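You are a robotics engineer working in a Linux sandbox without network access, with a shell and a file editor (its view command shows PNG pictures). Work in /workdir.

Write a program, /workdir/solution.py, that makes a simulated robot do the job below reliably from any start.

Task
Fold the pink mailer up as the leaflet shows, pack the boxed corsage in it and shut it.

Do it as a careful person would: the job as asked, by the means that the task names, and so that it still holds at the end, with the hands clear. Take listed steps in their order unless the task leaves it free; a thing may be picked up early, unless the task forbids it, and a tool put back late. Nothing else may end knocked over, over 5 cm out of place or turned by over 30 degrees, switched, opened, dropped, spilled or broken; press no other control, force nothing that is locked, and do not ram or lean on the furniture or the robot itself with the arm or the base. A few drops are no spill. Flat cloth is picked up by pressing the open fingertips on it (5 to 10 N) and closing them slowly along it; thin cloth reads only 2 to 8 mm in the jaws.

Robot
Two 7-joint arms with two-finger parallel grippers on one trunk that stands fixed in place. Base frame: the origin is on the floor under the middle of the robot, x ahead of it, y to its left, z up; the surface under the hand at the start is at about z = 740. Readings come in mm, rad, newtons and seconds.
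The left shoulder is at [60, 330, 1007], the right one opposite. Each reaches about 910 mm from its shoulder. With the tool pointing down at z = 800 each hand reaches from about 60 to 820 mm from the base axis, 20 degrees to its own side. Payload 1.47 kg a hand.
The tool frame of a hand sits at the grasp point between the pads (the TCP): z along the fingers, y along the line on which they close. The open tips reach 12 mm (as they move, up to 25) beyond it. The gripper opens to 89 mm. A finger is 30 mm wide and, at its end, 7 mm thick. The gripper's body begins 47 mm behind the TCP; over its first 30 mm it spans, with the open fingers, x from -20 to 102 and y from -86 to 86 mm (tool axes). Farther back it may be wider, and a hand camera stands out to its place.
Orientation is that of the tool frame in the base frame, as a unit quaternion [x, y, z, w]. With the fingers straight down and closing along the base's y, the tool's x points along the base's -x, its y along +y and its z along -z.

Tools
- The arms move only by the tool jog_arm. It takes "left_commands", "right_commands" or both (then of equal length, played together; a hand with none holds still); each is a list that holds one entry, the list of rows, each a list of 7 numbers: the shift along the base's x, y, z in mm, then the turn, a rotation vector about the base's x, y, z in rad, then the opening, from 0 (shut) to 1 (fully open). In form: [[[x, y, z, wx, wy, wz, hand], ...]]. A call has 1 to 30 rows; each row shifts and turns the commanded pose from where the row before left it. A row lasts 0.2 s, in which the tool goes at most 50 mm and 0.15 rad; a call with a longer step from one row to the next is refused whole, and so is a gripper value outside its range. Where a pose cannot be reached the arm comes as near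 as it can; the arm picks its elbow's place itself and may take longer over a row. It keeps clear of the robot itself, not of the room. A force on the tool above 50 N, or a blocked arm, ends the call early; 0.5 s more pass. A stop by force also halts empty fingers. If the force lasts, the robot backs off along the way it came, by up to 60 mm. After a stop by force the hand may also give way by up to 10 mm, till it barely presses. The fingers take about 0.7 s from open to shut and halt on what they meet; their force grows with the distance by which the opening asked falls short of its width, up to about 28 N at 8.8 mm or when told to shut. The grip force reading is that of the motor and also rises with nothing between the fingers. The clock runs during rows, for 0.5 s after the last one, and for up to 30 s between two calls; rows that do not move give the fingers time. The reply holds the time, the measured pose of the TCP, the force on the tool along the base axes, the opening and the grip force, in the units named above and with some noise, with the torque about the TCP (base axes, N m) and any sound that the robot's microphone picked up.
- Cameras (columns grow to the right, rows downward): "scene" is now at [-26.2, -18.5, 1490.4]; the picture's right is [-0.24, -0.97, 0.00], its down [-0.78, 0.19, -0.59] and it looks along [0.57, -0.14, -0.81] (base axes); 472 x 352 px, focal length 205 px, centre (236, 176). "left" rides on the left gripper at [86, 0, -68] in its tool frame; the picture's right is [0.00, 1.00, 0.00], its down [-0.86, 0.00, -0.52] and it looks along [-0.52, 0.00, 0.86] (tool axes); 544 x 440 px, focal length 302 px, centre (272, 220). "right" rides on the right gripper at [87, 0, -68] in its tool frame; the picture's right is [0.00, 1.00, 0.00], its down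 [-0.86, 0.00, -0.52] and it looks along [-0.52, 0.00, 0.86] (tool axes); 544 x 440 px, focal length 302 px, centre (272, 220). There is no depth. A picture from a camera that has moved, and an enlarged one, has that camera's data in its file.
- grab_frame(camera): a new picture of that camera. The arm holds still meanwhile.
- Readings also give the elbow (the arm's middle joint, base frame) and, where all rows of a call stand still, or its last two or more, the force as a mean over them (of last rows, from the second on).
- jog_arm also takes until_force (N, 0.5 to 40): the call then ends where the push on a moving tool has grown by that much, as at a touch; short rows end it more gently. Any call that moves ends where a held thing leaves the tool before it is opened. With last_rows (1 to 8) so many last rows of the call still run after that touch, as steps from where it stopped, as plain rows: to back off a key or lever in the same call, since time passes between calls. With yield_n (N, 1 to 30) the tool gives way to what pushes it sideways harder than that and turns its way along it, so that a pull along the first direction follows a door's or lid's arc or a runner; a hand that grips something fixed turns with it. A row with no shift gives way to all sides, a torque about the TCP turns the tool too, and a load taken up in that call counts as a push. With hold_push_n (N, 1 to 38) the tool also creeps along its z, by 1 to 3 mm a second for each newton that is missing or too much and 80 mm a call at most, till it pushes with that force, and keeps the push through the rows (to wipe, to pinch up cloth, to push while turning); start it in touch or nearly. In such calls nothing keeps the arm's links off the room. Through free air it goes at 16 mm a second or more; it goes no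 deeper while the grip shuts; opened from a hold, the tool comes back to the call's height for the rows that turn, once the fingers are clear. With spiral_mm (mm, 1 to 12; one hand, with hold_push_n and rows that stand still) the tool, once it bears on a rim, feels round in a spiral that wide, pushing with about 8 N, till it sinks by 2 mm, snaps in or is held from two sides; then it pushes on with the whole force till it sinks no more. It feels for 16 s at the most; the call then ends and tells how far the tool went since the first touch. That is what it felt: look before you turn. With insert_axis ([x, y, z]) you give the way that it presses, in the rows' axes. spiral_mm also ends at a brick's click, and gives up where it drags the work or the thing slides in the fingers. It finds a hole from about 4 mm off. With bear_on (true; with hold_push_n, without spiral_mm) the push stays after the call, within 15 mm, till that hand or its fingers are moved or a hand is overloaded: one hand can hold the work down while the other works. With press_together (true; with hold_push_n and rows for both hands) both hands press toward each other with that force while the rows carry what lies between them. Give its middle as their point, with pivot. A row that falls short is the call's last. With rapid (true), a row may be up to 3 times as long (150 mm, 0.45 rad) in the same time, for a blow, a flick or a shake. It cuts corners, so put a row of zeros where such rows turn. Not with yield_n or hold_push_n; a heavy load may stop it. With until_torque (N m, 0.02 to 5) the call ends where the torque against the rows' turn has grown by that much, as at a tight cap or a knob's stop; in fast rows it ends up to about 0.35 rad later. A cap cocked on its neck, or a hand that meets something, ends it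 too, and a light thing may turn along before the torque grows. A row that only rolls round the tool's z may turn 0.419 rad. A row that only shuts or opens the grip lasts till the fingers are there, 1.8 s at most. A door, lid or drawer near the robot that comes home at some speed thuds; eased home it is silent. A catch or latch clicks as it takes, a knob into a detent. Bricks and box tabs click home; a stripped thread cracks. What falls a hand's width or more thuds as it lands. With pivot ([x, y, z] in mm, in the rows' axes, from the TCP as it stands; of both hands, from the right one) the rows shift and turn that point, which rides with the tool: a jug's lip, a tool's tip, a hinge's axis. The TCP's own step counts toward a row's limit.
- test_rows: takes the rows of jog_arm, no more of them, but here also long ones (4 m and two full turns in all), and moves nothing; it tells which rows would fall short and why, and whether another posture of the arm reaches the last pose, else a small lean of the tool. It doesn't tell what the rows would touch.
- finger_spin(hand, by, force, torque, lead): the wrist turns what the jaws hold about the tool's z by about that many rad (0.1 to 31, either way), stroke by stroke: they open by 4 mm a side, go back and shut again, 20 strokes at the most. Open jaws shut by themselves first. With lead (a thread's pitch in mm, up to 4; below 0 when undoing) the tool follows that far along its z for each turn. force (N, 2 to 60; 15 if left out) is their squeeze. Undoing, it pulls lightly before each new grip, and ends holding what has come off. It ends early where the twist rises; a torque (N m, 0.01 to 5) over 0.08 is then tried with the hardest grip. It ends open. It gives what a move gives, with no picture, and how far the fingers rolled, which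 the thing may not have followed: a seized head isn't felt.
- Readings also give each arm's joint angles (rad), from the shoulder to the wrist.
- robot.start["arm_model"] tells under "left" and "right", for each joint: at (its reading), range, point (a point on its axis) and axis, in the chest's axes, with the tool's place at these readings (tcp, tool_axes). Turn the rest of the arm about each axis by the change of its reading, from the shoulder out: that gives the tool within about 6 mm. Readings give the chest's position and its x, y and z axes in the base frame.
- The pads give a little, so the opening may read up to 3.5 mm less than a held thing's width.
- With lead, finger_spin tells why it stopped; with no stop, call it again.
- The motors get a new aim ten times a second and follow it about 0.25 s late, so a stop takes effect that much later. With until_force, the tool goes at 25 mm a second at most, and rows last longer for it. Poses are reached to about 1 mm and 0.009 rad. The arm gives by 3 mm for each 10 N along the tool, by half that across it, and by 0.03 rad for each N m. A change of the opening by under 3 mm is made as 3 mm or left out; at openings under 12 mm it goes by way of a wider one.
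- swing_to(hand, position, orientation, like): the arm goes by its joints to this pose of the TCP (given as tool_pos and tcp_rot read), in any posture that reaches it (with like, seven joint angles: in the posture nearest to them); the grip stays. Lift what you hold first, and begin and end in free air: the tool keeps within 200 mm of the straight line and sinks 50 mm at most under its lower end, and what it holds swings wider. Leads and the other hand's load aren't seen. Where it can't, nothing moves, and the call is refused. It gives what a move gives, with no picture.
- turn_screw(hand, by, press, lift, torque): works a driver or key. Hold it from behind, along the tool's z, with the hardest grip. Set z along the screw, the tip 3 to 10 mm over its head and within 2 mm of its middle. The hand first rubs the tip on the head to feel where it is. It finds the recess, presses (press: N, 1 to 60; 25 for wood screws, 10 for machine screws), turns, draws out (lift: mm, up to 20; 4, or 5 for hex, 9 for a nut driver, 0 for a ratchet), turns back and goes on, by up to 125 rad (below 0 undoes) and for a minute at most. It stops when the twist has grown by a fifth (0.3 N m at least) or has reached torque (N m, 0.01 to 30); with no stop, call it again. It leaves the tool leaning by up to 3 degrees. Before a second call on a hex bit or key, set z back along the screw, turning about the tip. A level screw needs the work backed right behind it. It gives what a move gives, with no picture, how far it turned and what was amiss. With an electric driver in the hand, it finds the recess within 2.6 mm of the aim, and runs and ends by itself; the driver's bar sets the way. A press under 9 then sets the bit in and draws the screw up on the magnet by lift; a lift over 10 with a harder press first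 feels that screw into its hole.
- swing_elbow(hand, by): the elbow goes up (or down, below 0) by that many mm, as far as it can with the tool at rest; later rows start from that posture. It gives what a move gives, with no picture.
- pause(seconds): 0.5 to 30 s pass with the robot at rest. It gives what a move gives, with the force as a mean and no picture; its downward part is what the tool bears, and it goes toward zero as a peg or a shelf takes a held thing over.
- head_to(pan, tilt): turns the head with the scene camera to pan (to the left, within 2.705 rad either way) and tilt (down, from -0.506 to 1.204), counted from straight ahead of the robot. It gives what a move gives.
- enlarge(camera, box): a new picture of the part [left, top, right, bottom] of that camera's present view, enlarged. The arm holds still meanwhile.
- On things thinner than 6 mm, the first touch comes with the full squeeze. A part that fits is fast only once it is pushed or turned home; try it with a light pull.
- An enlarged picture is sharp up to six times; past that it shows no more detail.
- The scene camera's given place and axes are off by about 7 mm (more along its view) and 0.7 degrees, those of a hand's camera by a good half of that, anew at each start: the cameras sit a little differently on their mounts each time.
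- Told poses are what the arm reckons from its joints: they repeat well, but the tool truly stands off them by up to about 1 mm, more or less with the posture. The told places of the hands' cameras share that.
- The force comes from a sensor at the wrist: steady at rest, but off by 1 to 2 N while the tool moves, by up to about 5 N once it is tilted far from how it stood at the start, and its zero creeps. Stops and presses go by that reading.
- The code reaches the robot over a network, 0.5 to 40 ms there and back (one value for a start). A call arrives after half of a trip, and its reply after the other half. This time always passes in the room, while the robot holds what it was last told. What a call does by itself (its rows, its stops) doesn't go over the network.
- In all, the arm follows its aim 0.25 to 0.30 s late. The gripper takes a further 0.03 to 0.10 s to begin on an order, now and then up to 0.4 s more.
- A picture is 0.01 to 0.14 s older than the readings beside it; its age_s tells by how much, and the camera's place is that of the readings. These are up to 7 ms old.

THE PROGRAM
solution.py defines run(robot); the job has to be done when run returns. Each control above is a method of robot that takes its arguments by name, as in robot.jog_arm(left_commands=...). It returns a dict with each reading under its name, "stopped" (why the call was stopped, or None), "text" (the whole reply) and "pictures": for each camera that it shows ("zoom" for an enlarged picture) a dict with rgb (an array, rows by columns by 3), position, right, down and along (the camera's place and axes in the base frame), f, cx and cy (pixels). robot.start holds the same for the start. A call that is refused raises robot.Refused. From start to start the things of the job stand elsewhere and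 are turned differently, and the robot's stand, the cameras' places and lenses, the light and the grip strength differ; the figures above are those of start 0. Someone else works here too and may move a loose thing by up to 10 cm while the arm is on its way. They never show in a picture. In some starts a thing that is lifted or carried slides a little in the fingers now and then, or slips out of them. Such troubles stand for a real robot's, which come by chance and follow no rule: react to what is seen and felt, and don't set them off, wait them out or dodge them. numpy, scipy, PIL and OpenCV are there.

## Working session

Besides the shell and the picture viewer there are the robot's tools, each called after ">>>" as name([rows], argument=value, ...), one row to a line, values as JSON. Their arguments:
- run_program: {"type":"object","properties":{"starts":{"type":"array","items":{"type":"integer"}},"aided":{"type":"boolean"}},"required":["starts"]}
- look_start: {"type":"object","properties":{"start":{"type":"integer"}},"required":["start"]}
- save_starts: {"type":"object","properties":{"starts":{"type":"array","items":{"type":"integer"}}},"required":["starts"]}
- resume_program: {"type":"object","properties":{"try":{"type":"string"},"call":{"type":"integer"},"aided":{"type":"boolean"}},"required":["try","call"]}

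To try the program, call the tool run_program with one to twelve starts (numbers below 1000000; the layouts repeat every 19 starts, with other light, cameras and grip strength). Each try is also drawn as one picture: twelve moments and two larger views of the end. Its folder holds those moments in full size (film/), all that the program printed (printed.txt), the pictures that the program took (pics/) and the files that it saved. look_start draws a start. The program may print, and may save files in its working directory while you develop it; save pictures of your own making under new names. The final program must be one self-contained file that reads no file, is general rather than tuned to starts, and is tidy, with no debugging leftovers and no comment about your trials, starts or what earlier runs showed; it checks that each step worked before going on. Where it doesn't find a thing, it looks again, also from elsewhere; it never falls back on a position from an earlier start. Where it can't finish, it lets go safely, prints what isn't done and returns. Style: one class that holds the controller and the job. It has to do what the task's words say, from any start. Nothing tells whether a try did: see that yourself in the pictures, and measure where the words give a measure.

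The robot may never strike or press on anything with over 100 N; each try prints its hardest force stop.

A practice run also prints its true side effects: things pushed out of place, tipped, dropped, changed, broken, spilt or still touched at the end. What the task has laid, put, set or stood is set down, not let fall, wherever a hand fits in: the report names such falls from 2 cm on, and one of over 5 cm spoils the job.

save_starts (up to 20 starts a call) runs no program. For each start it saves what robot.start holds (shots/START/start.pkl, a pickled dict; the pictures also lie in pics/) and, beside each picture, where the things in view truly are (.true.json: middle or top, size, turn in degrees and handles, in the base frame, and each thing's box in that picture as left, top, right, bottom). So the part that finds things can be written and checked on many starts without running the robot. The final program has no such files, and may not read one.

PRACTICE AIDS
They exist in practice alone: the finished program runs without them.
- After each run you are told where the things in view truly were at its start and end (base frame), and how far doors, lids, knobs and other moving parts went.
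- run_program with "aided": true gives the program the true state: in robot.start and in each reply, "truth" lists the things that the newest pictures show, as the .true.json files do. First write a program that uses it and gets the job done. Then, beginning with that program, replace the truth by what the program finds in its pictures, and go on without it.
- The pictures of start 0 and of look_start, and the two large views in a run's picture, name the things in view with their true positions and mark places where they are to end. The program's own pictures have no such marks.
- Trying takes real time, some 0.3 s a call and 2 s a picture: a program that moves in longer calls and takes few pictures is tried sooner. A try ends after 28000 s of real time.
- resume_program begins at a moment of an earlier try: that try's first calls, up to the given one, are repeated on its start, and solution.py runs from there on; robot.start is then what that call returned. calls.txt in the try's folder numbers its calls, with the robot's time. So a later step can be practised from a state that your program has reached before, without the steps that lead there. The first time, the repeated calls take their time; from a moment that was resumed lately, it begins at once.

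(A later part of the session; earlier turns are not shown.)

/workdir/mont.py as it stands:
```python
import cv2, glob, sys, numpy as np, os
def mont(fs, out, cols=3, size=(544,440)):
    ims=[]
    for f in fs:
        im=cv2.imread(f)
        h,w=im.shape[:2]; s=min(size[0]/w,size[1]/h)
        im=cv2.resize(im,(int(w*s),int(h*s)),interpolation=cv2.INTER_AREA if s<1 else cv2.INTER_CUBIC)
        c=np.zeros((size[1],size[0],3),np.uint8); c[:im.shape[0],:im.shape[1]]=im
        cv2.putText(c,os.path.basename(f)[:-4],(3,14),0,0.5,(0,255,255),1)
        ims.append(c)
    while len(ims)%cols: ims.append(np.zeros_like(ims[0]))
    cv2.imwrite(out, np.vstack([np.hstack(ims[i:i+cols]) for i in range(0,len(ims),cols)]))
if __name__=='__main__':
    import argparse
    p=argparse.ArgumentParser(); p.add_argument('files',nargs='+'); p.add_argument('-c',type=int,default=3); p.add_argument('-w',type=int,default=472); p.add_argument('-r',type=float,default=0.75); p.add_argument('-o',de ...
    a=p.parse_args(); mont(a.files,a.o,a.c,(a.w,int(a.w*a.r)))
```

>>> run_program(starts=[0,2,5,7,9,11,14,18], aided=true)

```text
start 0: the program ran to its end; ended at 20 s after 24 calls; force stops 0; side effects: none; picture: runs/076_start0/film.png
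truly, at the start (base frame, mm): pink mailer middle [456.0, -21.0, 741.0], turned -121.0 degrees; boxed corsage middle [683.0, -283.0, 757.0], turned 43.0 degrees; pink mailer inside top [460.0, -23.0, 743.0], turned -121.0 degrees; pink mailer left front ear middle [442.0, 121.0, 741.0], turned to -0.0 degrees (shut 90.0, open 0.0); pink mailer left outer wall middle [519.0, 85.0, 741.0], turned to -0.0 degrees (shut 90.0, open 0.0); pink mailer left wall top middle [536.0, 113.0, 741.0], turned to 0.0 degrees (shut 90.0, open 0.0); pink mailer left inner wall middle [552.0, 141.0, 741.0], turned to 0.0 degrees (shut 90.0, open 0.0); pink mailer front wall middle [382.0, 22.0, 741.0], turned to 0.0 degrees (shut 90.0, open 0.0); pink mailer right inner wall middle [361.0, -183.0, 741.0], turned to 0.0 degrees (shut 90.0, open 0.0); pink mailer right wall top middle [377.0, -155.0, 741.0], turned to 0.0 degrees (shut 90.0, open 0.0); pink mailer left back ear middle [588.0, 35.0, 741.0], turned to 0.0 degrees (shut 90.0, open 0.0); pink mailer right back ear middle [471.0, -163.0, 741.0], turned to 0.0 degrees (shut 90.0, open 0.0); pink mailer right outer wall middle [394.0, -127.0, 741.0], turned to -0.0 degrees (shut 90.0, open 0.0); pink mailer right lid wing middle [551.0, -198.0, 741.0], turned to 0.0 degrees (shut 90.0, open 0.0); pink mailer back wall middle [530.0, -65.0, 741.0], turned to -0.0 degrees (shut 90.0, open 0.0); pink mailer right front ear middle [325.0, -77.0, 741.0], turned to -0.0 degrees (shut 90.0, open 0.0)
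truly, at the end (base frame, mm): pink mailer middle [456.0, -21.0, 741.0], turned -121.0 degrees; boxed corsage middle [683.0, -283.0, 757.0], turned 43.0 degrees; pink mailer inside top [460.0, -23.0, 743.0], turned -121.0 degrees; pink mailer tuck flap middle [673.0, -149.0, 741.0], turned to -0.0 degrees (shut 90.0, open 0.0); pink mailer left inner wall middle [552.0, 141.0, 741.0], turned to 0.0 degrees (shut 90.0, open 0.0); pink mailer right lid wing middle [551.0, -198.0, 741.0], turned to 0.0 degrees (shut 90.0, open 0.0); pink mailer left wall top middle [536.0, 113.0, 741.0], turned to 0.0 degrees (shut 90.0, open 0.0); pink mailer left outer wall middle [519.0, 85.0, 741.0], turned to -0.0 degrees (shut 90.0, open 0.0); pink mailer left back ear middle [588.0, 35.0, 741.0], turned to 0.0 degrees (shut 90.0, open 0.0); pink mailer left front ear middle [442.0, 121.0, 741.0], turned to -0.0 degrees (shut 90.0, open 0.0); pink mailer lid middle [603.0, -108.0, 741.0], turned to -0.0 degrees (shut 90.0, open 0.0); pink mailer left lid wing middle [656.0, -19.0, 741.0], turned to 0.0 degrees (shut 90.0, open 0.0); pink mailer right back ear middle [471.0, -163.0, 741.0], turned to 0.0 degrees (shut 90.0, open 0.0); pink mailer back wall middle [530.0, -65.0, 741.0], turned to -0.0 degrees (shut 90.0, open 0.0); pink mailer front wall middle [382.0, 22.0, 741.0], turned to 0.0 degrees (shut 90.0, open 0.0); mailer leaflet middle [888.0, -3.0, 873.0], turned -90.0 degrees
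truly, parts that move: pink mailer left front ear turns from 90 (shut) to 0 (open) degrees: -0 at the start, -0 to -0 on the way, -0 at the end; pink mailer left outer wall turns from 90 (shut) to 0 (open) degrees: -0 at the start, -0 to -0 on the way, -0 at the end; pink mailer left wall top turns from 90 (shut) to 0 (open) degrees: 0 at the start, 0 to 0 on the way, 0 at the end; pink mailer left inner wall turns from 90 (shut) to 0 (open) degrees: 0 at the start, 0 to 0 on the way, 0 at the end; pink mailer front wall turns from 90 (shut) to 0 (open) degrees: 0 at the start, 0 to 0 on the way, 0 at the end; pink mailer right inner wall turns from 90 (shut) to 0 (open) degrees: 0 at the start, 0 to 0 on the way, 0 at the end; pink mailer right wall top turns from 90 (shut) to 0 (open) degrees: 0 at the start, 0 to 0 on the way, 0 at the end; pink mailer left back ear turns from 90 (shut) to 0 (open) degrees: 0 at the start, 0 to 0 on the way, 0 at the end

start 2: the program ran to its end; ended at 17 s after 22 calls; force stops 0; side effects: none; picture: runs/076_start2/film.png
truly, at the start (base frame, mm): pink mailer middle [451.0, 28.0, 741.0], turned -59.0 degrees; boxed corsage middle [577.0, -295.0, 757.0], turned 108.0 degrees; pink mailer inside top [455.0, 30.0, 743.0], turned -59.0 degrees; pink mailer right front ear middle [438.0, -114.0, 741.0], turned to -0.0 degrees (shut 90.0, open 0.0); pink mailer right inner wall middle [549.0, -132.0, 741.0], turned to 0.0 degrees (shut 90.0, open 0.0); pink mailer right wall top middle [532.0, -105.0, 741.0], turned to 0.0 degrees (shut 90.0, open 0.0); pink mailer right outer wall middle [515.0, -77.0, 741.0], turned to -0.0 degrees (shut 90.0, open 0.0); pink mailer left outer wall middle [387.0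, 133.0, 741.0], turned to -0.0 degrees (shut 90.0, open 0.0); pink mailer front wall middle [378.0, -16.0, 741.0], turned to 0.0 degrees (shut 90.0, open 0.0); pink mailer left wall top middle [370.0, 161.0, 741.0], turned to 0.0 degrees (shut 90.0, open 0.0); pink mailer left front ear middle [319.0, 82.0, 741.0], turned to -0.0 degrees (shut 90.0, open 0.0); pink mailer left inner wall middle [353.0, 189.0, 741.0], turned to 0.0 degrees (shut 90.0, open 0.0); pink mailer left back ear middle [464.0, 170.0, 741.0], turned to 0.0 degrees (shut 90.0, open 0.0); pink mailer back wall middle [525.0, 73.0, 741.0], turned to -0.0 degrees (shut 90.0, open 0.0); pink mailer right back ear middle [583.0, -26.0, 741.0], turned to 0.0 degrees (shut 90.0, open 0.0); pink mailer left lid wing middle [544.0, 206.0, 741.0], turned to 0.0 degrees (shut 90.0, open 0.0)
truly, at the end (base frame, mm): pink mailer middle [451.0, 28.0, 741.0], turned -59.0 degrees; boxed corsage middle [577.0, -295.0, 757.0], turned 108.0 degrees; pink mailer inside top [455.0, 30.0, 743.0], turned -59.0 degrees; pink mailer left inner wall middle [353.0, 189.0, 741.0], turned to 0.0 degrees (shut 90.0, open 0.0); pink mailer left wall top middle [370.0, 161.0, 741.0], turned to 0.0 degrees (shut 90.0, open 0.0); pink mailer left outer wall middle [387.0, 133.0, 741.0], turned to -0.0 degrees (shut 90.0, open 0.0); pink mailer right inner wall middle [549.0, -132.0, 741.0], turned to 0.0 degrees (shut 90.0, open 0.0); pink mailer left front ear middle [319.0, 82.0, 741.0], turned to -0.0 degrees (shut 90.0, open 0.0); pink mailer left back ear middle [464.0, 170.0, 741.0], turned to 0.0 degrees (shut 90.0, open 0.0); pink mailer right wall top middle [532.0, -105.0, 741.0], turned to 0.0 degrees (shut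 90.0, open 0.0); pink mailer right outer wall middle [515.0, -77.0, 741.0], turned to -0.0 degrees (shut 90.0, open 0.0); pink mailer right front ear middle [438.0, -114.0, 741.0], turned to -0.0 degrees (shut 90.0, open 0.0); pink mailer left lid wing middle [544.0, 206.0, 741.0], turned to 0.0 degrees (shut 90.0, open 0.0); pink mailer front wall middle [378.0, -16.0, 741.0], turned to 0.0 degrees (shut 90.0, open 0.0); pink mailer back wall middle [525.0, 73.0, 741.0], turned to -0.0 degrees (shut 90.0, open 0.0); pink mailer right back ear middle [583.0, -26.0, 741.0], turned to 0.0 degrees (shut 90.0, open 0.0)
truly, parts that move: pink mailer right front ear turns from 90 (shut) to 0 (open) degrees: -0 at the start, -0 to -0 on the way, -0 at the end; pink mailer right inner wall turns from 90 (shut) to 0 (open) degrees: 0 at the start, 0 to 0 on the way, 0 at the end; pink mailer right wall top turns from 90 (shut) to 0 (open) degrees: 0 at the start, 0 to 0 on the way, 0 at the end; pink mailer right outer wall turns from 90 (shut) to 0 (open) degrees: -0 at the start, -0 to -0 on the way, -0 at the end; pink mailer left outer wall turns from 90 (shut) to 0 (open) degrees: -0 at the start, -0 to -0 on the way, -0 at the end; pink mailer front wall turns from 90 (shut) to 0 (open) degrees: 0 at the start, 0 to 0 on the way, 0 at the end; pink mailer left wall top turns from 90 (shut) to 0 (open) degrees: 0 at the start, 0 to 0 on the way, 0 at the end; pink mailer left front ear turns from 90 (shut) to 0 (open) degrees: -0 at the start, -0 to -0 on the way, -0 at the end

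start 5: the program ran to its end; ended at 25 s after 22 calls; force stops 0; side effects: none; picture: runs/076_start5/film.png
truly, at the start (base frame, mm): pink mailer middle [426.0, 211.0, 741.0], turned -71.0 degrees; boxed corsage middle [498.0, -137.0, 757.0], turned -13.0 degrees; pink mailer inside top [430.0, 213.0, 743.0], turned -71.0 degrees; pink mailer right inner wall middle [488.0, 34.0, 741.0], turned to 0.0 degrees (shut 90.0, open 0.0); pink mailer left outer wall middle [386.0, 327.0, 741.0], turned to -0.0 degrees (shut 90.0, open 0.0); pink mailer left wall top middle [375.0, 358.0, 741.0], turned to 0.0 degrees (shut 90.0, open 0.0); pink mailer left inner wall middle [365.0, 389.0, 741.0], turned to 0.0 degrees (shut 90.0, open 0.0); pink mailer right wall top middle [478.0, 64.0, 741.0], turned to 0.0 degrees (shut 90.0, open 0.0); pink mailer left back ear middle [469.0, 348.0, 741.0], turned to 0.0 degrees (shut 90.0, open 0.0); pink mailer left front ear middle [309.0, 292.0, 741.0], turned to -0.0 degrees (shut 90.0, open 0.0); pink mailer right front ear middle [384.0, 75.0, 741.0], turned to -0.0 degrees (shut 90.0, open 0.0); pink mailer right outer wall middle [467.0, 95.0, 741.0], turned to -0.0 degrees (shut 90.0, open 0.0); pink mailer back wall middle [508.0, 240.0, 741.0], turned to -0.0 degrees (shut 90.0, open 0.0); pink mailer left lid wing middle [554.0, 366.0, 741.0], turned to 0.0 degrees (shut 90.0, open 0.0); pink mailer front wall middle [346.0, 183.0, 741.0], turned to 0.0 degrees (shut 90.0, open 0.0); pink mailer right back ear middle [544.0, 131.0, 741.0], turned to 0.0 degrees (shut 90.0, open 0.0)
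truly, at the end (base frame, mm): pink mailer middle [426.0, 211.0, 741.0], turned -71.0 degrees; boxed corsage middle [498.0, -137.0, 757.0], turned -13.0 degrees; pink mailer inside top [430.0, 213.0, 743.0], turned -71.0 degrees; pink mailer left inner wall middle [365.0, 389.0, 741.0], turned to 0.0 degrees (shut 90.0, open 0.0); pink mailer left wall top middle [375.0, 358.0, 741.0], turned to 0.0 degrees (shut 90.0, open 0.0); pink mailer left outer wall middle [386.0, 327.0, 741.0], turned to -0.0 degrees (shut 90.0, open 0.0); pink mailer right inner wall middle [488.0, 34.0, 741.0], turned to 0.0 degrees (shut 90.0, open 0.0); pink mailer left back ear middle [469.0, 348.0, 741.0], turned to 0.0 degrees (shut 90.0, open 0.0); pink mailer left front ear middle [309.0, 292.0, 741.0], turned to -0.0 degrees (shut 90.0, open 0.0); pink mailer right outer wall middle [467.0, 95.0, 741.0], turned to -0.0 degrees (shut 90.0, open 0.0); pink mailer right front ear middle [384.0, 75.0, 741.0], turned to -0.0 degrees (shut 90.0, open 0.0); pink mailer left lid wing middle [554.0, 366.0, 741.0], turned to 0.0 degrees (shut 90.0, open 0.0); pink mailer back wall middle [508.0, 240.0, 741.0], turned to -0.0 degrees (shut 90.0, open 0.0); pink mailer front wall middle [346.0, 183.0, 741.0], turned to 0.0 degrees (shut 90.0, open 0.0); pink mailer right back ear middle [544.0, 131.0, 741.0], turned to 0.0 degrees (shut 90.0, open 0.0); pink mailer lid middle [587.0, 267.0, 741.0], turned to -0.0 degrees (shut 90.0, open 0.0)
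truly, parts that move: pink mailer right inner wall turns from 90 (shut) to 0 (open) degrees: 0 at the start, 0 to 0 on the way, 0 at the end; pink mailer left outer wall turns from 90 (shut) to 0 (open) degrees: -0 at the start, -0 to -0 on the way, -0 at the end; pink mailer left wall top turns from 90 (shut) to 0 (open) degrees: 0 at the start, 0 to 0 on the way, 0 at the end; pink mailer left inner wall turns from 90 (shut) to 0 (open) degrees: 0 at the start, 0 to 0 on the way, 0 at the end; pink mailer right wall top turns from 90 (shut) to 0 (open) degrees: 0 at the start, 0 to 0 on the way, 0 at the end; pink mailer left back ear turns from 90 (shut) to 0 (open) degrees: 0 at the start, 0 to 0 on the way, 0 at the end; pink mailer left front ear turns from 90 (shut) to 0 (open) degrees: -0 at the start, -0 to -0 on the way, -0 at the end; pink mailer right front ear turns from 90 (shut) to 0 (open) degrees: -0 at the start, -0 to -0 on the way, -0 at the end

start 7: the program ran to its end; ended at 17 s after 23 calls; force stops 0; side effects: none; picture: runs/076_start7/film.png
truly, at the start (base frame, mm): pink mailer middle [315.0, 138.0, 741.0], turned -87.0 degrees; boxed corsage middle [470.0, -75.0, 757.0], turned -123.0 degrees; pink mailer inside top [319.0, 138.0, 743.0], turned -87.0 degrees; pink mailer right lid wing middle [490.0, 43.0, 741.0], turned to 0.0 degrees (shut 90.0, open 0.0); pink mailer right back ear middle [404.0, 27.0, 741.0], turned to 0.0 degrees (shut 90.0, open 0.0); pink mailer left back ear middle [394.0, 257.0, 741.0], turned to 0.0 degrees (shut 90.0, open 0.0); pink mailer left lid wing middle [481.0, 250.0, 741.0], turned to 0.0 degrees (shut 90.0, open 0.0); pink mailer left inner wall middle [306.0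, 326.0, 741.0], turned to 0.0 degrees (shut 90.0, open 0.0); pink mailer right inner wall middle [323.0, -50.0, 741.0], turned to 0.0 degrees (shut 90.0, open 0.0); pink mailer left wall top middle [307.0, 294.0, 741.0], turned to 0.0 degrees (shut 90.0, open 0.0); pink mailer right wall top middle [322.0, -17.0, 741.0], turned to 0.0 degrees (shut 90.0, open 0.0); pink mailer left outer wall middle [309.0, 261.0, 741.0], turned to -0.0 degrees (shut 90.0, open 0.0); pink mailer right outer wall middle [320.0, 15.0, 741.0], turned to -0.0 degrees (shut 90.0, open 0.0); mailer leaflet middle [738.0, 122.0, 873.0], turned -104.0 degrees; pink mailer lid middle [485.0, 146.0, 741.0], turned to -0.0 degrees (shut 90.0, open 0.0); pink mailer tuck flap middle [565.0, 150.0, 741.0], turned to -0.0 degrees (shut 90.0, open 0.0)
truly, at the end (base frame, mm): pink mailer middle [315.0, 138.0, 741.0], turned -87.0 degrees; boxed corsage middle [470.0, -75.0, 757.0], turned -123.0 degrees; pink mailer inside top [319.0, 138.0, 743.0], turned -87.0 degrees; pink mailer right lid wing middle [490.0, 43.0, 741.0], turned to 0.0 degrees (shut 90.0, open 0.0); pink mailer right back ear middle [404.0, 27.0, 741.0], turned to 0.0 degrees (shut 90.0, open 0.0); pink mailer right inner wall middle [323.0, -50.0, 741.0], turned to 0.0 degrees (shut 90.0, open 0.0); pink mailer left inner wall middle [306.0, 326.0, 741.0], turned to 0.0 degrees (shut 90.0, open 0.0); pink mailer left wall top middle [307.0, 294.0, 741.0], turned to 0.0 degrees (shut 90.0, open 0.0); pink mailer right wall top middle [322.0, -17.0, 741.0], turned to 0.0 degrees (shut 90.0, open 0.0); pink mailer left outer wall middle [309.0, 261.0, 741.0], turned to -0.0 degrees (shut 90.0, open 0.0); pink mailer right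 outer wall middle [320.0, 15.0, 741.0], turned to -0.0 degrees (shut 90.0, open 0.0); pink mailer left back ear middle [394.0, 257.0, 741.0], turned to 0.0 degrees (shut 90.0, open 0.0); pink mailer left front ear middle [225.0, 249.0, 741.0], turned to -0.0 degrees (shut 90.0, open 0.0); pink mailer lid middle [485.0, 146.0, 741.0], turned to -0.0 degrees (shut 90.0, open 0.0); pink mailer back wall middle [401.0, 142.0, 741.0], turned to -0.0 degrees (shut 90.0, open 0.0); pink mailer left lid wing middle [481.0, 250.0, 741.0], turned to 0.0 degrees (shut 90.0, open 0.0)
truly, parts that move: pink mailer right lid wing turns from 90 (shut) to 0 (open) degrees: 0 at the start, 0 to 0 on the way, 0 at the end; pink mailer right back ear turns from 90 (shut) to 0 (open) degrees: 0 at the start, 0 to 0 on the way, 0 at the end; pink mailer left back ear turns from 90 (shut) to 0 (open) degrees: 0 at the start, 0 to 0 on the way, 0 at the end; pink mailer left lid wing turns from 90 (shut) to 0 (open) degrees: 0 at the start, 0 to 0 on the way, 0 at the end; pink mailer left inner wall turns from 90 (shut) to 0 (open) degrees: 0 at the start, 0 to 0 on the way, 0 at the end; pink mailer right inner wall turns from 90 (shut) to 0 (open) degrees: 0 at the start, 0 to 0 on the way, 0 at the end; pink mailer left wall top turns from 90 (shut) to 0 (open) degrees: 0 at the start, 0 to 0 on the way, 0 at the end; pink mailer right wall top turns from 90 (shut) to 0 (open) degrees: 0 at the start, 0 to 0 on the way, 0 at the end

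start 9: the program ran to its end; ended at 20 s after 23 calls; force stops 0; side effects: none; picture: runs/076_start9/film.png
truly, at the start (base frame, mm): pink mailer middle [390.0, 40.0, 741.0], turned -119.0 degrees; boxed corsage middle [541.0, -298.0, 757.0], turned -149.0 degrees; pink mailer inside top [393.0, 38.0, 743.0], turned -119.0 degrees; pink mailer left outer wall middle [450.0, 147.0, 741.0], turned to -0.0 degrees (shut 90.0, open 0.0); pink mailer left wall top middle [466.0, 175.0, 741.0], turned to 0.0 degrees (shut 90.0, open 0.0); pink mailer left back ear middle [520.0, 98.0, 741.0], turned to 0.0 degrees (shut 90.0, open 0.0); pink mailer left inner wall middle [482.0, 204.0, 741.0], turned to 0.0 degrees (shut 90.0, open 0.0); pink mailer left front ear middle [372.0, 181.0, 741.0], turned to -0.0 degrees (shut 90.0, open 0.0); pink mailer back wall middle [465.0, -3.0, 741.0], turned to -0.0 degrees (shut 90.0, open 0.0); pink mailer front wall middle [315.0, 81.0, 741.0], turned to 0.0 degrees (shut 90.0, open 0.0); pink mailer right lid wing middle [488.0, -135.0, 741.0], turned to 0.0 degrees (shut 90.0, open 0.0); pink mailer right back ear middle [407.0, -102.0, 741.0], turned to 0.0 degrees (shut 90.0, open 0.0); pink mailer left lid wing middle [590.0, 46.0, 741.0], turned to 0.0 degrees (shut 90.0, open 0.0); pink mailer right inner wall middle [298.0, -125.0, 741.0], turned to 0.0 degrees (shut 90.0, open 0.0); pink mailer right wall top middle [314.0, -96.0, 741.0], turned to 0.0 degrees (shut 90.0, open 0.0); pink mailer right outer wall middle [330.0, -68.0, 741.0], turned to -0.0 degrees (shut 90.0, open 0.0)
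truly, at the end (base frame, mm): pink mailer middle [390.0, 40.0, 741.0], turned -119.0 degrees; boxed corsage middle [541.0, -298.0, 757.0], turned -149.0 degrees; pink mailer inside top [393.0, 38.0, 743.0], turned -119.0 degrees; pink mailer left inner wall middle [482.0, 204.0, 741.0], turned to 0.0 degrees (shut 90.0, open 0.0); pink mailer left wall top middle [466.0, 175.0, 741.0], turned to 0.0 degrees (shut 90.0, open 0.0); pink mailer left outer wall middle [450.0, 147.0, 741.0], turned to -0.0 degrees (shut 90.0, open 0.0); pink mailer right lid wing middle [488.0, -135.0, 741.0], turned to 0.0 degrees (shut 90.0, open 0.0); pink mailer left front ear middle [372.0, 181.0, 741.0], turned to -0.0 degrees (shut 90.0, open 0.0); pink mailer left back ear middle [520.0, 98.0, 741.0], turned to 0.0 degrees (shut 90.0, open 0.0); pink mailer tuck flap middle [609.0, -83.0, 741.0], turned to -0.0 degrees (shut 90.0, open 0.0); pink mailer right back ear middle [407.0, -102.0, 741.0], turned to 0.0 degrees (shut 90.0, open 0.0); pink mailer left lid wing middle [590.0, 46.0, 741.0], turned to 0.0 degrees (shut 90.0, open 0.0); pink mailer front wall middle [315.0, 81.0, 741.0], turned to 0.0 degrees (shut 90.0, open 0.0); pink mailer back wall middle [465.0, -3.0, 741.0], turned to -0.0 degrees (shut 90.0, open 0.0); pink mailer lid middle [538.0, -44.0, 741.0], turned to -0.0 degrees (shut 90.0, open 0.0); pink mailer right inner wall middle [298.0, -125.0, 741.0], turned to 0.0 degrees (shut 90.0, open 0.0)
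truly, parts that move: pink mailer left outer wall turns from 90 (shut) to 0 (open) degrees: -0 at the start, -0 to -0 on the way, -0 at the end; pink mailer left wall top turns from 90 (shut) to 0 (open) degrees: 0 at the start, 0 to 0 on the way, 0 at the end; pink mailer left back ear turns from 90 (shut) to 0 (open) degrees: 0 at the start, 0 to 0 on the way, 0 at the end; pink mailer left inner wall turns from 90 (shut) to 0 (open) degrees: 0 at the start, 0 to 0 on the way, 0 at the end; pink mailer left front ear turns from 90 (shut) to 0 (open) degrees: -0 at the start, -0 to -0 on the way, -0 at the end; pink mailer back wall turns from 90 (shut) to 0 (open) degrees: -0 at the start, -0 to -0 on the way, -0 at the end; pink mailer front wall turns from 90 (shut) to 0 (open) degrees: 0 at the start, 0 to 0 on the way, 0 at the end; pink mailer right lid wing turns from 90 (shut) to 0 (open) degrees: 0 at the start, 0 to 0 on the way, 0 at the end

start 11: the program ran to its end; ended at 18 s after 22 calls; force stops 0; side effects: none; picture: runs/076_start11/film.png
truly, at the start (base frame, mm): pink mailer middle [393.0, 168.0, 741.0], turned -52.0 degrees; boxed corsage middle [565.0, -144.0, 757.0], turned 178.0 degrees; pink mailer inside top [396.0, 170.0, 743.0], turned -52.0 degrees; pink mailer right inner wall middle [509.0, 20.0, 741.0], turned to 0.0 degrees (shut 90.0, open 0.0); pink mailer right wall top middle [489.0, 45.0, 741.0], turned to 0.0 degrees (shut 90.0, open 0.0); pink mailer right front ear middle [397.0, 25.0, 741.0], turned to -0.0 degrees (shut 90.0, open 0.0); pink mailer right outer wall middle [469.0, 71.0, 741.0], turned to -0.0 degrees (shut 90.0, open 0.0); pink mailer left back ear middle [388.0, 311.0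, 741.0], turned to 0.0 degrees (shut 90.0, open 0.0); pink mailer left outer wall middle [317.0, 265.0, 741.0], turned to -0.0 degrees (shut 90.0, open 0.0); pink mailer back wall middle [460.0, 221.0, 741.0], turned to -0.0 degrees (shut 90.0, open 0.0); mailer leaflet middle [809.0, 23.0, 873.0], turned -109.0 degrees; pink mailer left wall top middle [296.0, 290.0, 741.0], turned to 0.0 degrees (shut 90.0, open 0.0); pink mailer left inner wall middle [276.0, 316.0, 741.0], turned to 0.0 degrees (shut 90.0, open 0.0); pink mailer left lid wing middle [463.0, 355.0, 741.0], turned to 0.0 degrees (shut 90.0, open 0.0); pink mailer left front ear middle [255.0, 206.0, 741.0], turned to -0.0 degrees (shut 90.0, open 0.0); pink mailer lid middle [527.0, 273.0, 741.0], turned to -0.0 degrees (shut 90.0, open 0.0)
truly, at the end (base frame, mm): pink mailer middle [393.0, 168.0, 741.0], turned -52.0 degrees; boxed corsage middle [565.0, -144.0, 757.0], turned 178.0 degrees; pink mailer inside top [396.0, 170.0, 743.0], turned -52.0 degrees; pink mailer left inner wall middle [276.0, 316.0, 741.0], turned to 0.0 degrees (shut 90.0, open 0.0); pink mailer left wall top middle [296.0, 290.0, 741.0], turned to 0.0 degrees (shut 90.0, open 0.0); pink mailer left outer wall middle [317.0, 265.0, 741.0], turned to -0.0 degrees (shut 90.0, open 0.0); pink mailer right inner wall middle [509.0, 20.0, 741.0], turned to 0.0 degrees (shut 90.0, open 0.0); pink mailer left front ear middle [255.0, 206.0, 741.0], turned to -0.0 degrees (shut 90.0, open 0.0); pink mailer left back ear middle [388.0, 311.0, 741.0], turned to 0.0 degrees (shut 90.0, open 0.0); pink mailer right wall top middle [489.0, 45.0, 741.0], turned to 0.0 degrees (shut 90.0, open 0.0); pink mailer right outer wall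 middle [469.0, 71.0, 741.0], turned to -0.0 degrees (shut 90.0, open 0.0); pink mailer right front ear middle [397.0, 25.0, 741.0], turned to -0.0 degrees (shut 90.0, open 0.0); pink mailer left lid wing middle [463.0, 355.0, 741.0], turned to 0.0 degrees (shut 90.0, open 0.0); pink mailer front wall middle [325.0, 115.0, 741.0], turned to 0.0 degrees (shut 90.0, open 0.0); pink mailer back wall middle [460.0, 221.0, 741.0], turned to -0.0 degrees (shut 90.0, open 0.0); mailer leaflet middle [809.0, 23.0, 873.0], turned -109.0 degrees
truly, parts that move: pink mailer right inner wall turns from 90 (shut) to 0 (open) degrees: 0 at the start, 0 to 0 on the way, 0 at the end; pink mailer right wall top turns from 90 (shut) to 0 (open) degrees: 0 at the start, 0 to 0 on the way, 0 at the end; pink mailer right front ear turns from 90 (shut) to 0 (open) degrees: -0 at the start, -0 to -0 on the way, -0 at the end; pink mailer right outer wall turns from 90 (shut) to 0 (open) degrees: -0 at the start, -0 to -0 on the way, -0 at the end; pink mailer left back ear turns from 90 (shut) to 0 (open) degrees: 0 at the start, 0 to 0 on the way, 0 at the end; pink mailer left outer wall turns from 90 (shut) to 0 (open) degrees: -0 at the start, -0 to -0 on the way, -0 at the end; pink mailer back wall turns from 90 (shut) to 0 (open) degrees: -0 at the start, -0 to -0 on the way, -0 at the end; pink mailer left wall top turns from 90 (shut) to 0 (open) degrees: 0 at the start, 0 to 0 on the way, 0 at the end

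start 14: the program ran to its end; ended at 19 s after 23 calls; force stops 0; side effects: none; picture: runs/076_start14/film.png
truly, at the start (base frame, mm): pink mailer middle [440.0, -24.0, 741.0], turned -69.0 degrees; boxed corsage middle [650.0, -208.0, 757.0], turned -139.0 degrees; pink mailer inside top [443.0, -22.0, 743.0], turned -69.0 degrees; pink mailer left back ear middle [478.0, 114.0, 741.0], turned to 0.0 degrees (shut 90.0, open 0.0); pink mailer left wall top middle [384.0, 122.0, 741.0], turned to 0.0 degrees (shut 90.0, open 0.0); pink mailer left outer wall middle [396.0, 91.0, 741.0], turned to -0.0 degrees (shut 90.0, open 0.0); pink mailer left inner wall middle [373.0, 152.0, 741.0], turned to 0.0 degrees (shut 90.0, open 0.0); pink mailer left lid wing middle [563.0, 134.0, 741.0], turned to 0.0 degrees (shut 90.0, open 0.0); pink mailer left front ear middle [320.0, 54.0, 741.0], turned to -0.0 degrees (shut 90.0, open 0.0); pink mailer back wall middle [520.0, 7.0, 741.0], turned to -0.0 degrees (shut 90.0, open 0.0); pink mailer lid middle [599.0, 37.0, 741.0], turned to -0.0 degrees (shut 90.0, open 0.0); pink mailer front wall middle [359.0, -54.0, 741.0], turned to 0.0 degrees (shut 90.0, open 0.0); pink mailer right front ear middle [401.0, -161.0, 741.0], turned to -0.0 degrees (shut 90.0, open 0.0); pink mailer right inner wall middle [506.0, -200.0, 741.0], turned to 0.0 degrees (shut 90.0, open 0.0); pink mailer right wall top middle [495.0, -169.0, 741.0], turned to 0.0 degrees (shut 90.0, open 0.0); pink mailer right outer wall middle [483.0, -139.0, 741.0], turned to -0.0 degrees (shut 90.0, open 0.0)
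truly, at the end (base frame, mm): pink mailer middle [440.0, -24.0, 741.0], turned -69.0 degrees; boxed corsage middle [650.0, -208.0, 757.0], turned -139.0 degrees; pink mailer inside top [443.0, -22.0, 743.0], turned -69.0 degrees; pink mailer right back ear middle [560.0, -101.0, 741.0], turned to 0.0 degrees (shut 90.0, open 0.0); pink mailer right inner wall middle [506.0, -200.0, 741.0], turned to 0.0 degrees (shut 90.0, open 0.0); pink mailer right lid wing middle [637.0, -60.0, 741.0], turned to 0.0 degrees (shut 90.0, open 0.0); pink mailer left inner wall middle [373.0, 152.0, 741.0], turned to 0.0 degrees (shut 90.0, open 0.0); pink mailer left wall top middle [384.0, 122.0, 741.0], turned to 0.0 degrees (shut 90.0, open 0.0); pink mailer right wall top middle [495.0, -169.0, 741.0], turned to 0.0 degrees (shut 90.0, open 0.0); pink mailer left outer wall middle [396.0, 91.0, 741.0], turned to -0.0 degrees (shut 90.0, open 0.0); pink mailer right outer wall middle [483.0, -139.0, 741.0], turned to -0.0 degrees (shut 90.0, open 0.0); pink mailer left front ear middle [320.0, 54.0, 741.0], turned to -0.0 degrees (shut 90.0, open 0.0); pink mailer left back ear middle [478.0, 114.0, 741.0], turned to 0.0 degrees (shut 90.0, open 0.0); pink mailer left lid wing middle [563.0, 134.0, 741.0], turned to 0.0 degrees (shut 90.0, open 0.0); pink mailer lid middle [599.0, 37.0, 741.0], turned to -0.0 degrees (shut 90.0, open 0.0); pink mailer back wall middle [520.0, 7.0, 741.0], turned to -0.0 degrees (shut 90.0, open 0.0)
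truly, parts that move: pink mailer left back ear turns from 90 (shut) to 0 (open) degrees: 0 at the start, 0 to 0 on the way, 0 at the end; pink mailer left wall top turns from 90 (shut) to 0 (open) degrees: 0 at the start, 0 to 0 on the way, 0 at the end; pink mailer left outer wall turns from 90 (shut) to 0 (open) degrees: -0 at the start, -0 to -0 on the way, -0 at the end; pink mailer left inner wall turns from 90 (shut) to 0 (open) degrees: 0 at the start, 0 to 0 on the way, 0 at the end; pink mailer left lid wing turns from 90 (shut) to 0 (open) degrees: 0 at the start, 0 to 0 on the way, 0 at the end; pink mailer left front ear turns from 90 (shut) to 0 (open) degrees: -0 at the start, -0 to -0 on the way, -0 at the end; pink mailer back wall turns from 90 (shut) to 0 (open) degrees: -0 at the start, -0 to -0 on the way, -0 at the end; pink mailer lid turns from 90 (shut) to 0 (open) degrees: -0 at the start, -0 to -0 on the way, -0 at the end

start 18: the program crashed; ended at 3 s after 4 calls; force stops 0; side effects: none; picture: runs/076_start18/film.png
truly, at the start (base frame, mm): pink mailer middle [345.0, 194.0, 741.0], turned -51.0 degrees; boxed corsage middle [436.0, -190.0, 757.0], turned 82.0 degrees; pink mailer inside top [348.0, 197.0, 743.0], turned -51.0 degrees; pink mailer lid middle [478.0, 301.0, 741.0], turned to -0.0 degrees (shut 90.0, open 0.0); pink mailer right inner wall middle [463.0, 48.0, 741.0], turned to 0.0 degrees (shut 90.0, open 0.0); pink mailer left lid wing middle [413.0, 382.0, 741.0], turned to 0.0 degrees (shut 90.0, open 0.0); pink mailer back wall middle [412.0, 248.0, 741.0], turned to -0.0 degrees (shut 90.0, open 0.0); pink mailer left back ear middle [339.0, 337.0, 741.0], turned to 0.0 degrees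 (shut 90.0, open 0.0); pink mailer right wall top middle [443.0, 73.0, 741.0], turned to 0.0 degrees (shut 90.0, open 0.0); pink mailer tuck flap middle [541.0, 352.0, 741.0], turned to -0.0 degrees (shut 90.0, open 0.0); pink mailer right front ear middle [351.0, 51.0, 741.0], turned to -0.0 degrees (shut 90.0, open 0.0); pink mailer right outer wall middle [422.0, 98.0, 741.0], turned to -0.0 degrees (shut 90.0, open 0.0); pink mailer right lid wing middle [543.0, 221.0, 741.0], turned to 0.0 degrees (shut 90.0, open 0.0); pink mailer left outer wall middle [268.0, 290.0, 741.0], turned to -0.0 degrees (shut 90.0, open 0.0); pink mailer right back ear middle [483.0, 158.0, 741.0], turned to 0.0 degrees (shut 90.0, open 0.0); pink mailer left wall top middle [247.0, 315.0, 741.0], turned to 0.0 degrees (shut 90.0, open 0.0)
truly, at the end (base frame, mm): pink mailer middle [345.0, 194.0, 741.0], turned -51.0 degrees; boxed corsage middle [436.0, -190.0, 757.0], turned 82.0 degrees; pink mailer inside top [348.0, 197.0, 743.0], turned -51.0 degrees; pink mailer lid middle [478.0, 301.0, 741.0], turned to -0.0 degrees (shut 90.0, open 0.0); pink mailer right inner wall middle [463.0, 48.0, 741.0], turned to 0.0 degrees (shut 90.0, open 0.0); pink mailer left lid wing middle [413.0, 382.0, 741.0], turned to 0.0 degrees (shut 90.0, open 0.0); pink mailer back wall middle [412.0, 248.0, 741.0], turned to -0.0 degrees (shut 90.0, open 0.0); pink mailer left back ear middle [339.0, 337.0, 741.0], turned to 0.0 degrees (shut 90.0, open 0.0); pink mailer right wall top middle [443.0, 73.0, 741.0], turned to 0.0 degrees (shut 90.0, open 0.0); pink mailer tuck flap middle [541.0, 352.0, 741.0], turned to -0.0 degrees (shut 90.0, open 0.0); pink mailer right front ear middle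 [351.0, 51.0, 741.0], turned to -0.0 degrees (shut 90.0, open 0.0); pink mailer right outer wall middle [422.0, 98.0, 741.0], turned to -0.0 degrees (shut 90.0, open 0.0); pink mailer right lid wing middle [543.0, 221.0, 741.0], turned to 0.0 degrees (shut 90.0, open 0.0); pink mailer left outer wall middle [268.0, 290.0, 741.0], turned to -0.0 degrees (shut 90.0, open 0.0); pink mailer right back ear middle [483.0, 158.0, 741.0], turned to 0.0 degrees (shut 90.0, open 0.0); pink mailer left wall top middle [247.0, 315.0, 741.0], turned to 0.0 degrees (shut 90.0, open 0.0)
truly, parts that move: pink mailer lid turns from 90 (shut) to 0 (open) degrees: -0 at the start, -0 to -0 on the way, -0 at the end; pink mailer right inner wall turns from 90 (shut) to 0 (open) degrees: 0 at the start, 0 to 0 on the way, 0 at the end; pink mailer left lid wing turns from 90 (shut) to 0 (open) degrees: 0 at the start, 0 to 0 on the way, 0 at the end; pink mailer back wall turns from 90 (shut) to 0 (open) degrees: -0 at the start, -0 to -0 on the way, -0 at the end; pink mailer left back ear turns from 90 (shut) to 0 (open) degrees: 0 at the start, 0 to 0 on the way, 0 at the end; pink mailer right wall top turns from 90 (shut) to 0 (open) degrees: 0 at the start, 0 to 0 on the way, 0 at the end; pink mailer tuck flap turns from 90 (shut) to 0 (open) degrees: -0 at the start, -0 to -0 on the way, -0 at the end; pink mailer right front ear turns from 90 (shut) to 0 (open) degrees: -0 at the start, -0 to -0 on the way, -0 at the end
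Traceback (most recent call last):
  File "solution.py", line 744, in run
    try: main(j)
         ~~~~^^^
  File "solution.py", line 764, in main
    for s in NAME: j.enter(s,[view(s,-30,200,240,10),view(s,0,200,220,80)])
                   ~~~~~~~^^^^^^^^^^^^^^^^^^^^^^^^^^^^^^^^^^^^^^^^^^^^^^^^^
  File "solution.py", line 225, in enter
    self.call('swing_to', hand=NAME[side], position=way[0][0].tolist(), like=joints[best].tolist(),
    ~~~~~~~~~^^^^^^^^^^^^^^^^^^^^^^^^^^^^^^^^^^^^^^^^^^^^^^^^^^^^^^^^^^^^^^^^^^^^^^^^^^^^^^^^^^^^^^
  File "solution.py", line 688, in call
    r = MailerJob.call(s, tool, **kw); s.take(r)
  File "solution.py", line 76, in call
    reply = getattr(self.robot, tool)(**arguments)
Refused: it found no way there; nothing moved
```

```bash
cd /workdir; for d in $(ls -d runs/* | tail -8); do echo $d; cat $d/log.txt | cut -c1-150; done; ls $d/pics
```

```text
runs/076_start0
t 01:54:13
[4 4s] plan right stay 3.44 best 0.70+0.00 [   1.  -37.   24.  142.   15.   72. -155.]  | d[0. 0.] 0.0 
[14 12s] plan right stay 0.90 best 0.59+0.00 [-75. -34.  90. 109.  35.  74. -76.]  | d[0. 0.] 0.0 
[21 16s] plan right stay 1.03 best 0.20+0.00 [-142.  -45.  131.   81.   34.   70.  -58.]  | d[0. 0.] 0.0 
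    left elbow [ 155.9  272.9 1283. ] q [ 40.  12. -20. 105.   5.  64. -81.]
    right elbow [ 266.  -214.9 1188.9] q [-141.  -45.  129.   81.   37.   70.  -59.]
t 01:54:39
runs/076_start11
t 01:54:13
[4 4s] plan right stay 1.15 best 0.35+0.00 [  14.   14.   26.   97.   -6.   71. -129.]  | d[-0.  0.] -0.0 
    left elbow [-132.8  415.  1217. ] q [ 21. -55. -12. 160. -10.  74. -84.]
    right elbow [ 203.1 -311.1 1268.1] q [  -1.   19.   23.  108.   -9.   55. -152.]
t 01:54:36
runs/076_start14
t 01:53:49
[4 4s] plan right stay 3.46 best 0.80+0.00 [ -11.   -8.   25.  121.    4.   67. -158.]  | d[0. 0.] 0.0 
[20 16s] plan right stay 0.96 best 0.10+0.00 [ 17.  30.  -7.  90.   4.  60. -32.]  | d[0. 0.] 0.0 
    left elbow [  23.   358.  1300.9] q [ 34. -19.  -3. 139.  -1.  61. -69.]
    right elbow [ 243.8 -281.9 1235.9] q [ 16.  30.  -5.  91.   3.  59. -31.]
t 01:54:15
runs/076_start18
t 01:53:49
[3 3s] plan left stay 1.51 best 0.55+0.06 [  17.  -78.   -9.  160.   -9.   97. -156.]  | d[0. 0.] 0.0 
runs/076_start2
t 01:53:50
[4 4s] plan right stay 3.86 best 0.46+0.00 [  66.    7.  -48.  107.    6.   68. -154.]  | d[0. 0.] 0.0 
    left elbow [  -4.9  382.1 1292.9] q [ 34. -26.  -7. 144.  -3.  62. -70.]
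    right elbow [ 179.9 -250.1 1266.9] q [  50.   21.  -50.  112.   20.   55. -118.]
t 01:54:14
runs/076_start5
t 01:53:49
[3 3s] plan left stay 3.03 best 0.38+0.23 [  38.  -52.  -37.  145.  -29.   82. -153.]  | d[0. 0.] 0.0 
[14 17s] plan right stay 1.03 best 1.03+0.00 [ 50.  51.  -0.  41.   0.  88. -30.]  | d[0. 0.] 0.0 
    left elbow [ -49.   414.  1271.1] q [ 26. -36. -31. 147. -19.  66. -92.]
    right elbow [ 143.8 -295.9 1291. ] q [  19.    8.    4.  122.   -1.   51. -143.]
t 01:54:21
runs/076_start7
t 01:54:09
[4 4s] plan right stay 1.34 best 0.30+0.00 [  -5.  -35.   45.  134.   25.   73. -144.]  | d[-0.1  0.2] -0.1 
[14 11s] plan right stay 1.03 best 0.65+0.00 [-63. -41.  96.  98.  42.  80. -54.]  | d[0. 0.] 0.0 
    left elbow [ -96.9  454.8 1227.2] q [ 32. -52. -24. 156. -20.  73. -78.]
    right elbow [  66.8 -141.9 1238.1] q [-76. -36.  98. 118.  41.  63. -55.]
t 01:54:34
runs/076_start9
t 01:54:14
[4 4s] plan right stay 4.33 best 0.40+0.32 [  -5.  -49.   38.  143.   28.   80. -153.]  | d[0. 0.] 0.0 
[20 16s] plan right stay 1.03 best 0.50+0.00 [-103.  -38.   97.  119.   43.   64.  -58.]  | d[0. 0.] 0.0 
    left elbow [  89.   328.9 1302.9] q [ 37.  -5. -19. 125.  -2.  60. -81.]
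    right elbow [ 153.1 -164.9 1237.1] q [-103.  -37.   98.  119.   42.   63.  -57.]
t 01:54:39
000_left.json
000_left.png
000_right.json
000_right.png
000_scene.json
000_scene.png
002_scene.json
002_scene.png
008_scene.json
008_scene.png
009_zoom.json
009_zoom.png
010_left.json
010_left.png
011_right.json
011_right.png
013_left.json
013_left.png
015_left.json
015_left.png
018_right.json
018_right.png
020_right.json
020_right.png
021_scene.json
021_scene.png
022_zoom.json
022_zoom.png
025_right.json
025_right.png
```

```bash
cd /workdir; python3 mont.py -c 4 -w 440 runs/076_start*/pics/002_scene.png
```

```text
(no output)
```

View /workdir/pics/z.png

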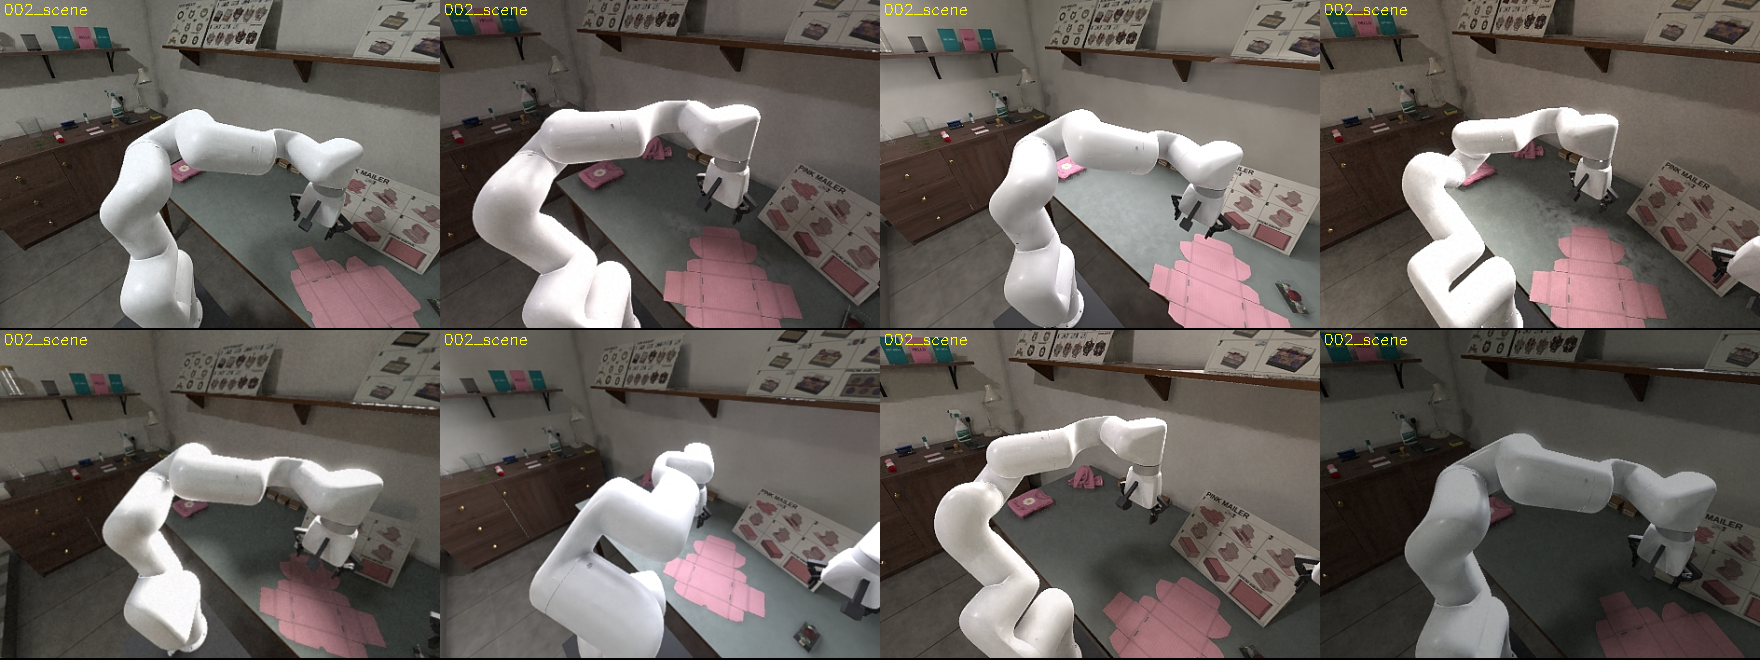

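```bash
cd /workdir && for s in 2 11; do ls runs/076_start$s/pics/*.png | tail -11 | grep -v scene | head -8; done > o1.txt; python3 mont.py -c 4 -w 440 $(cat o1.txt)
```

```text
(no output)
```

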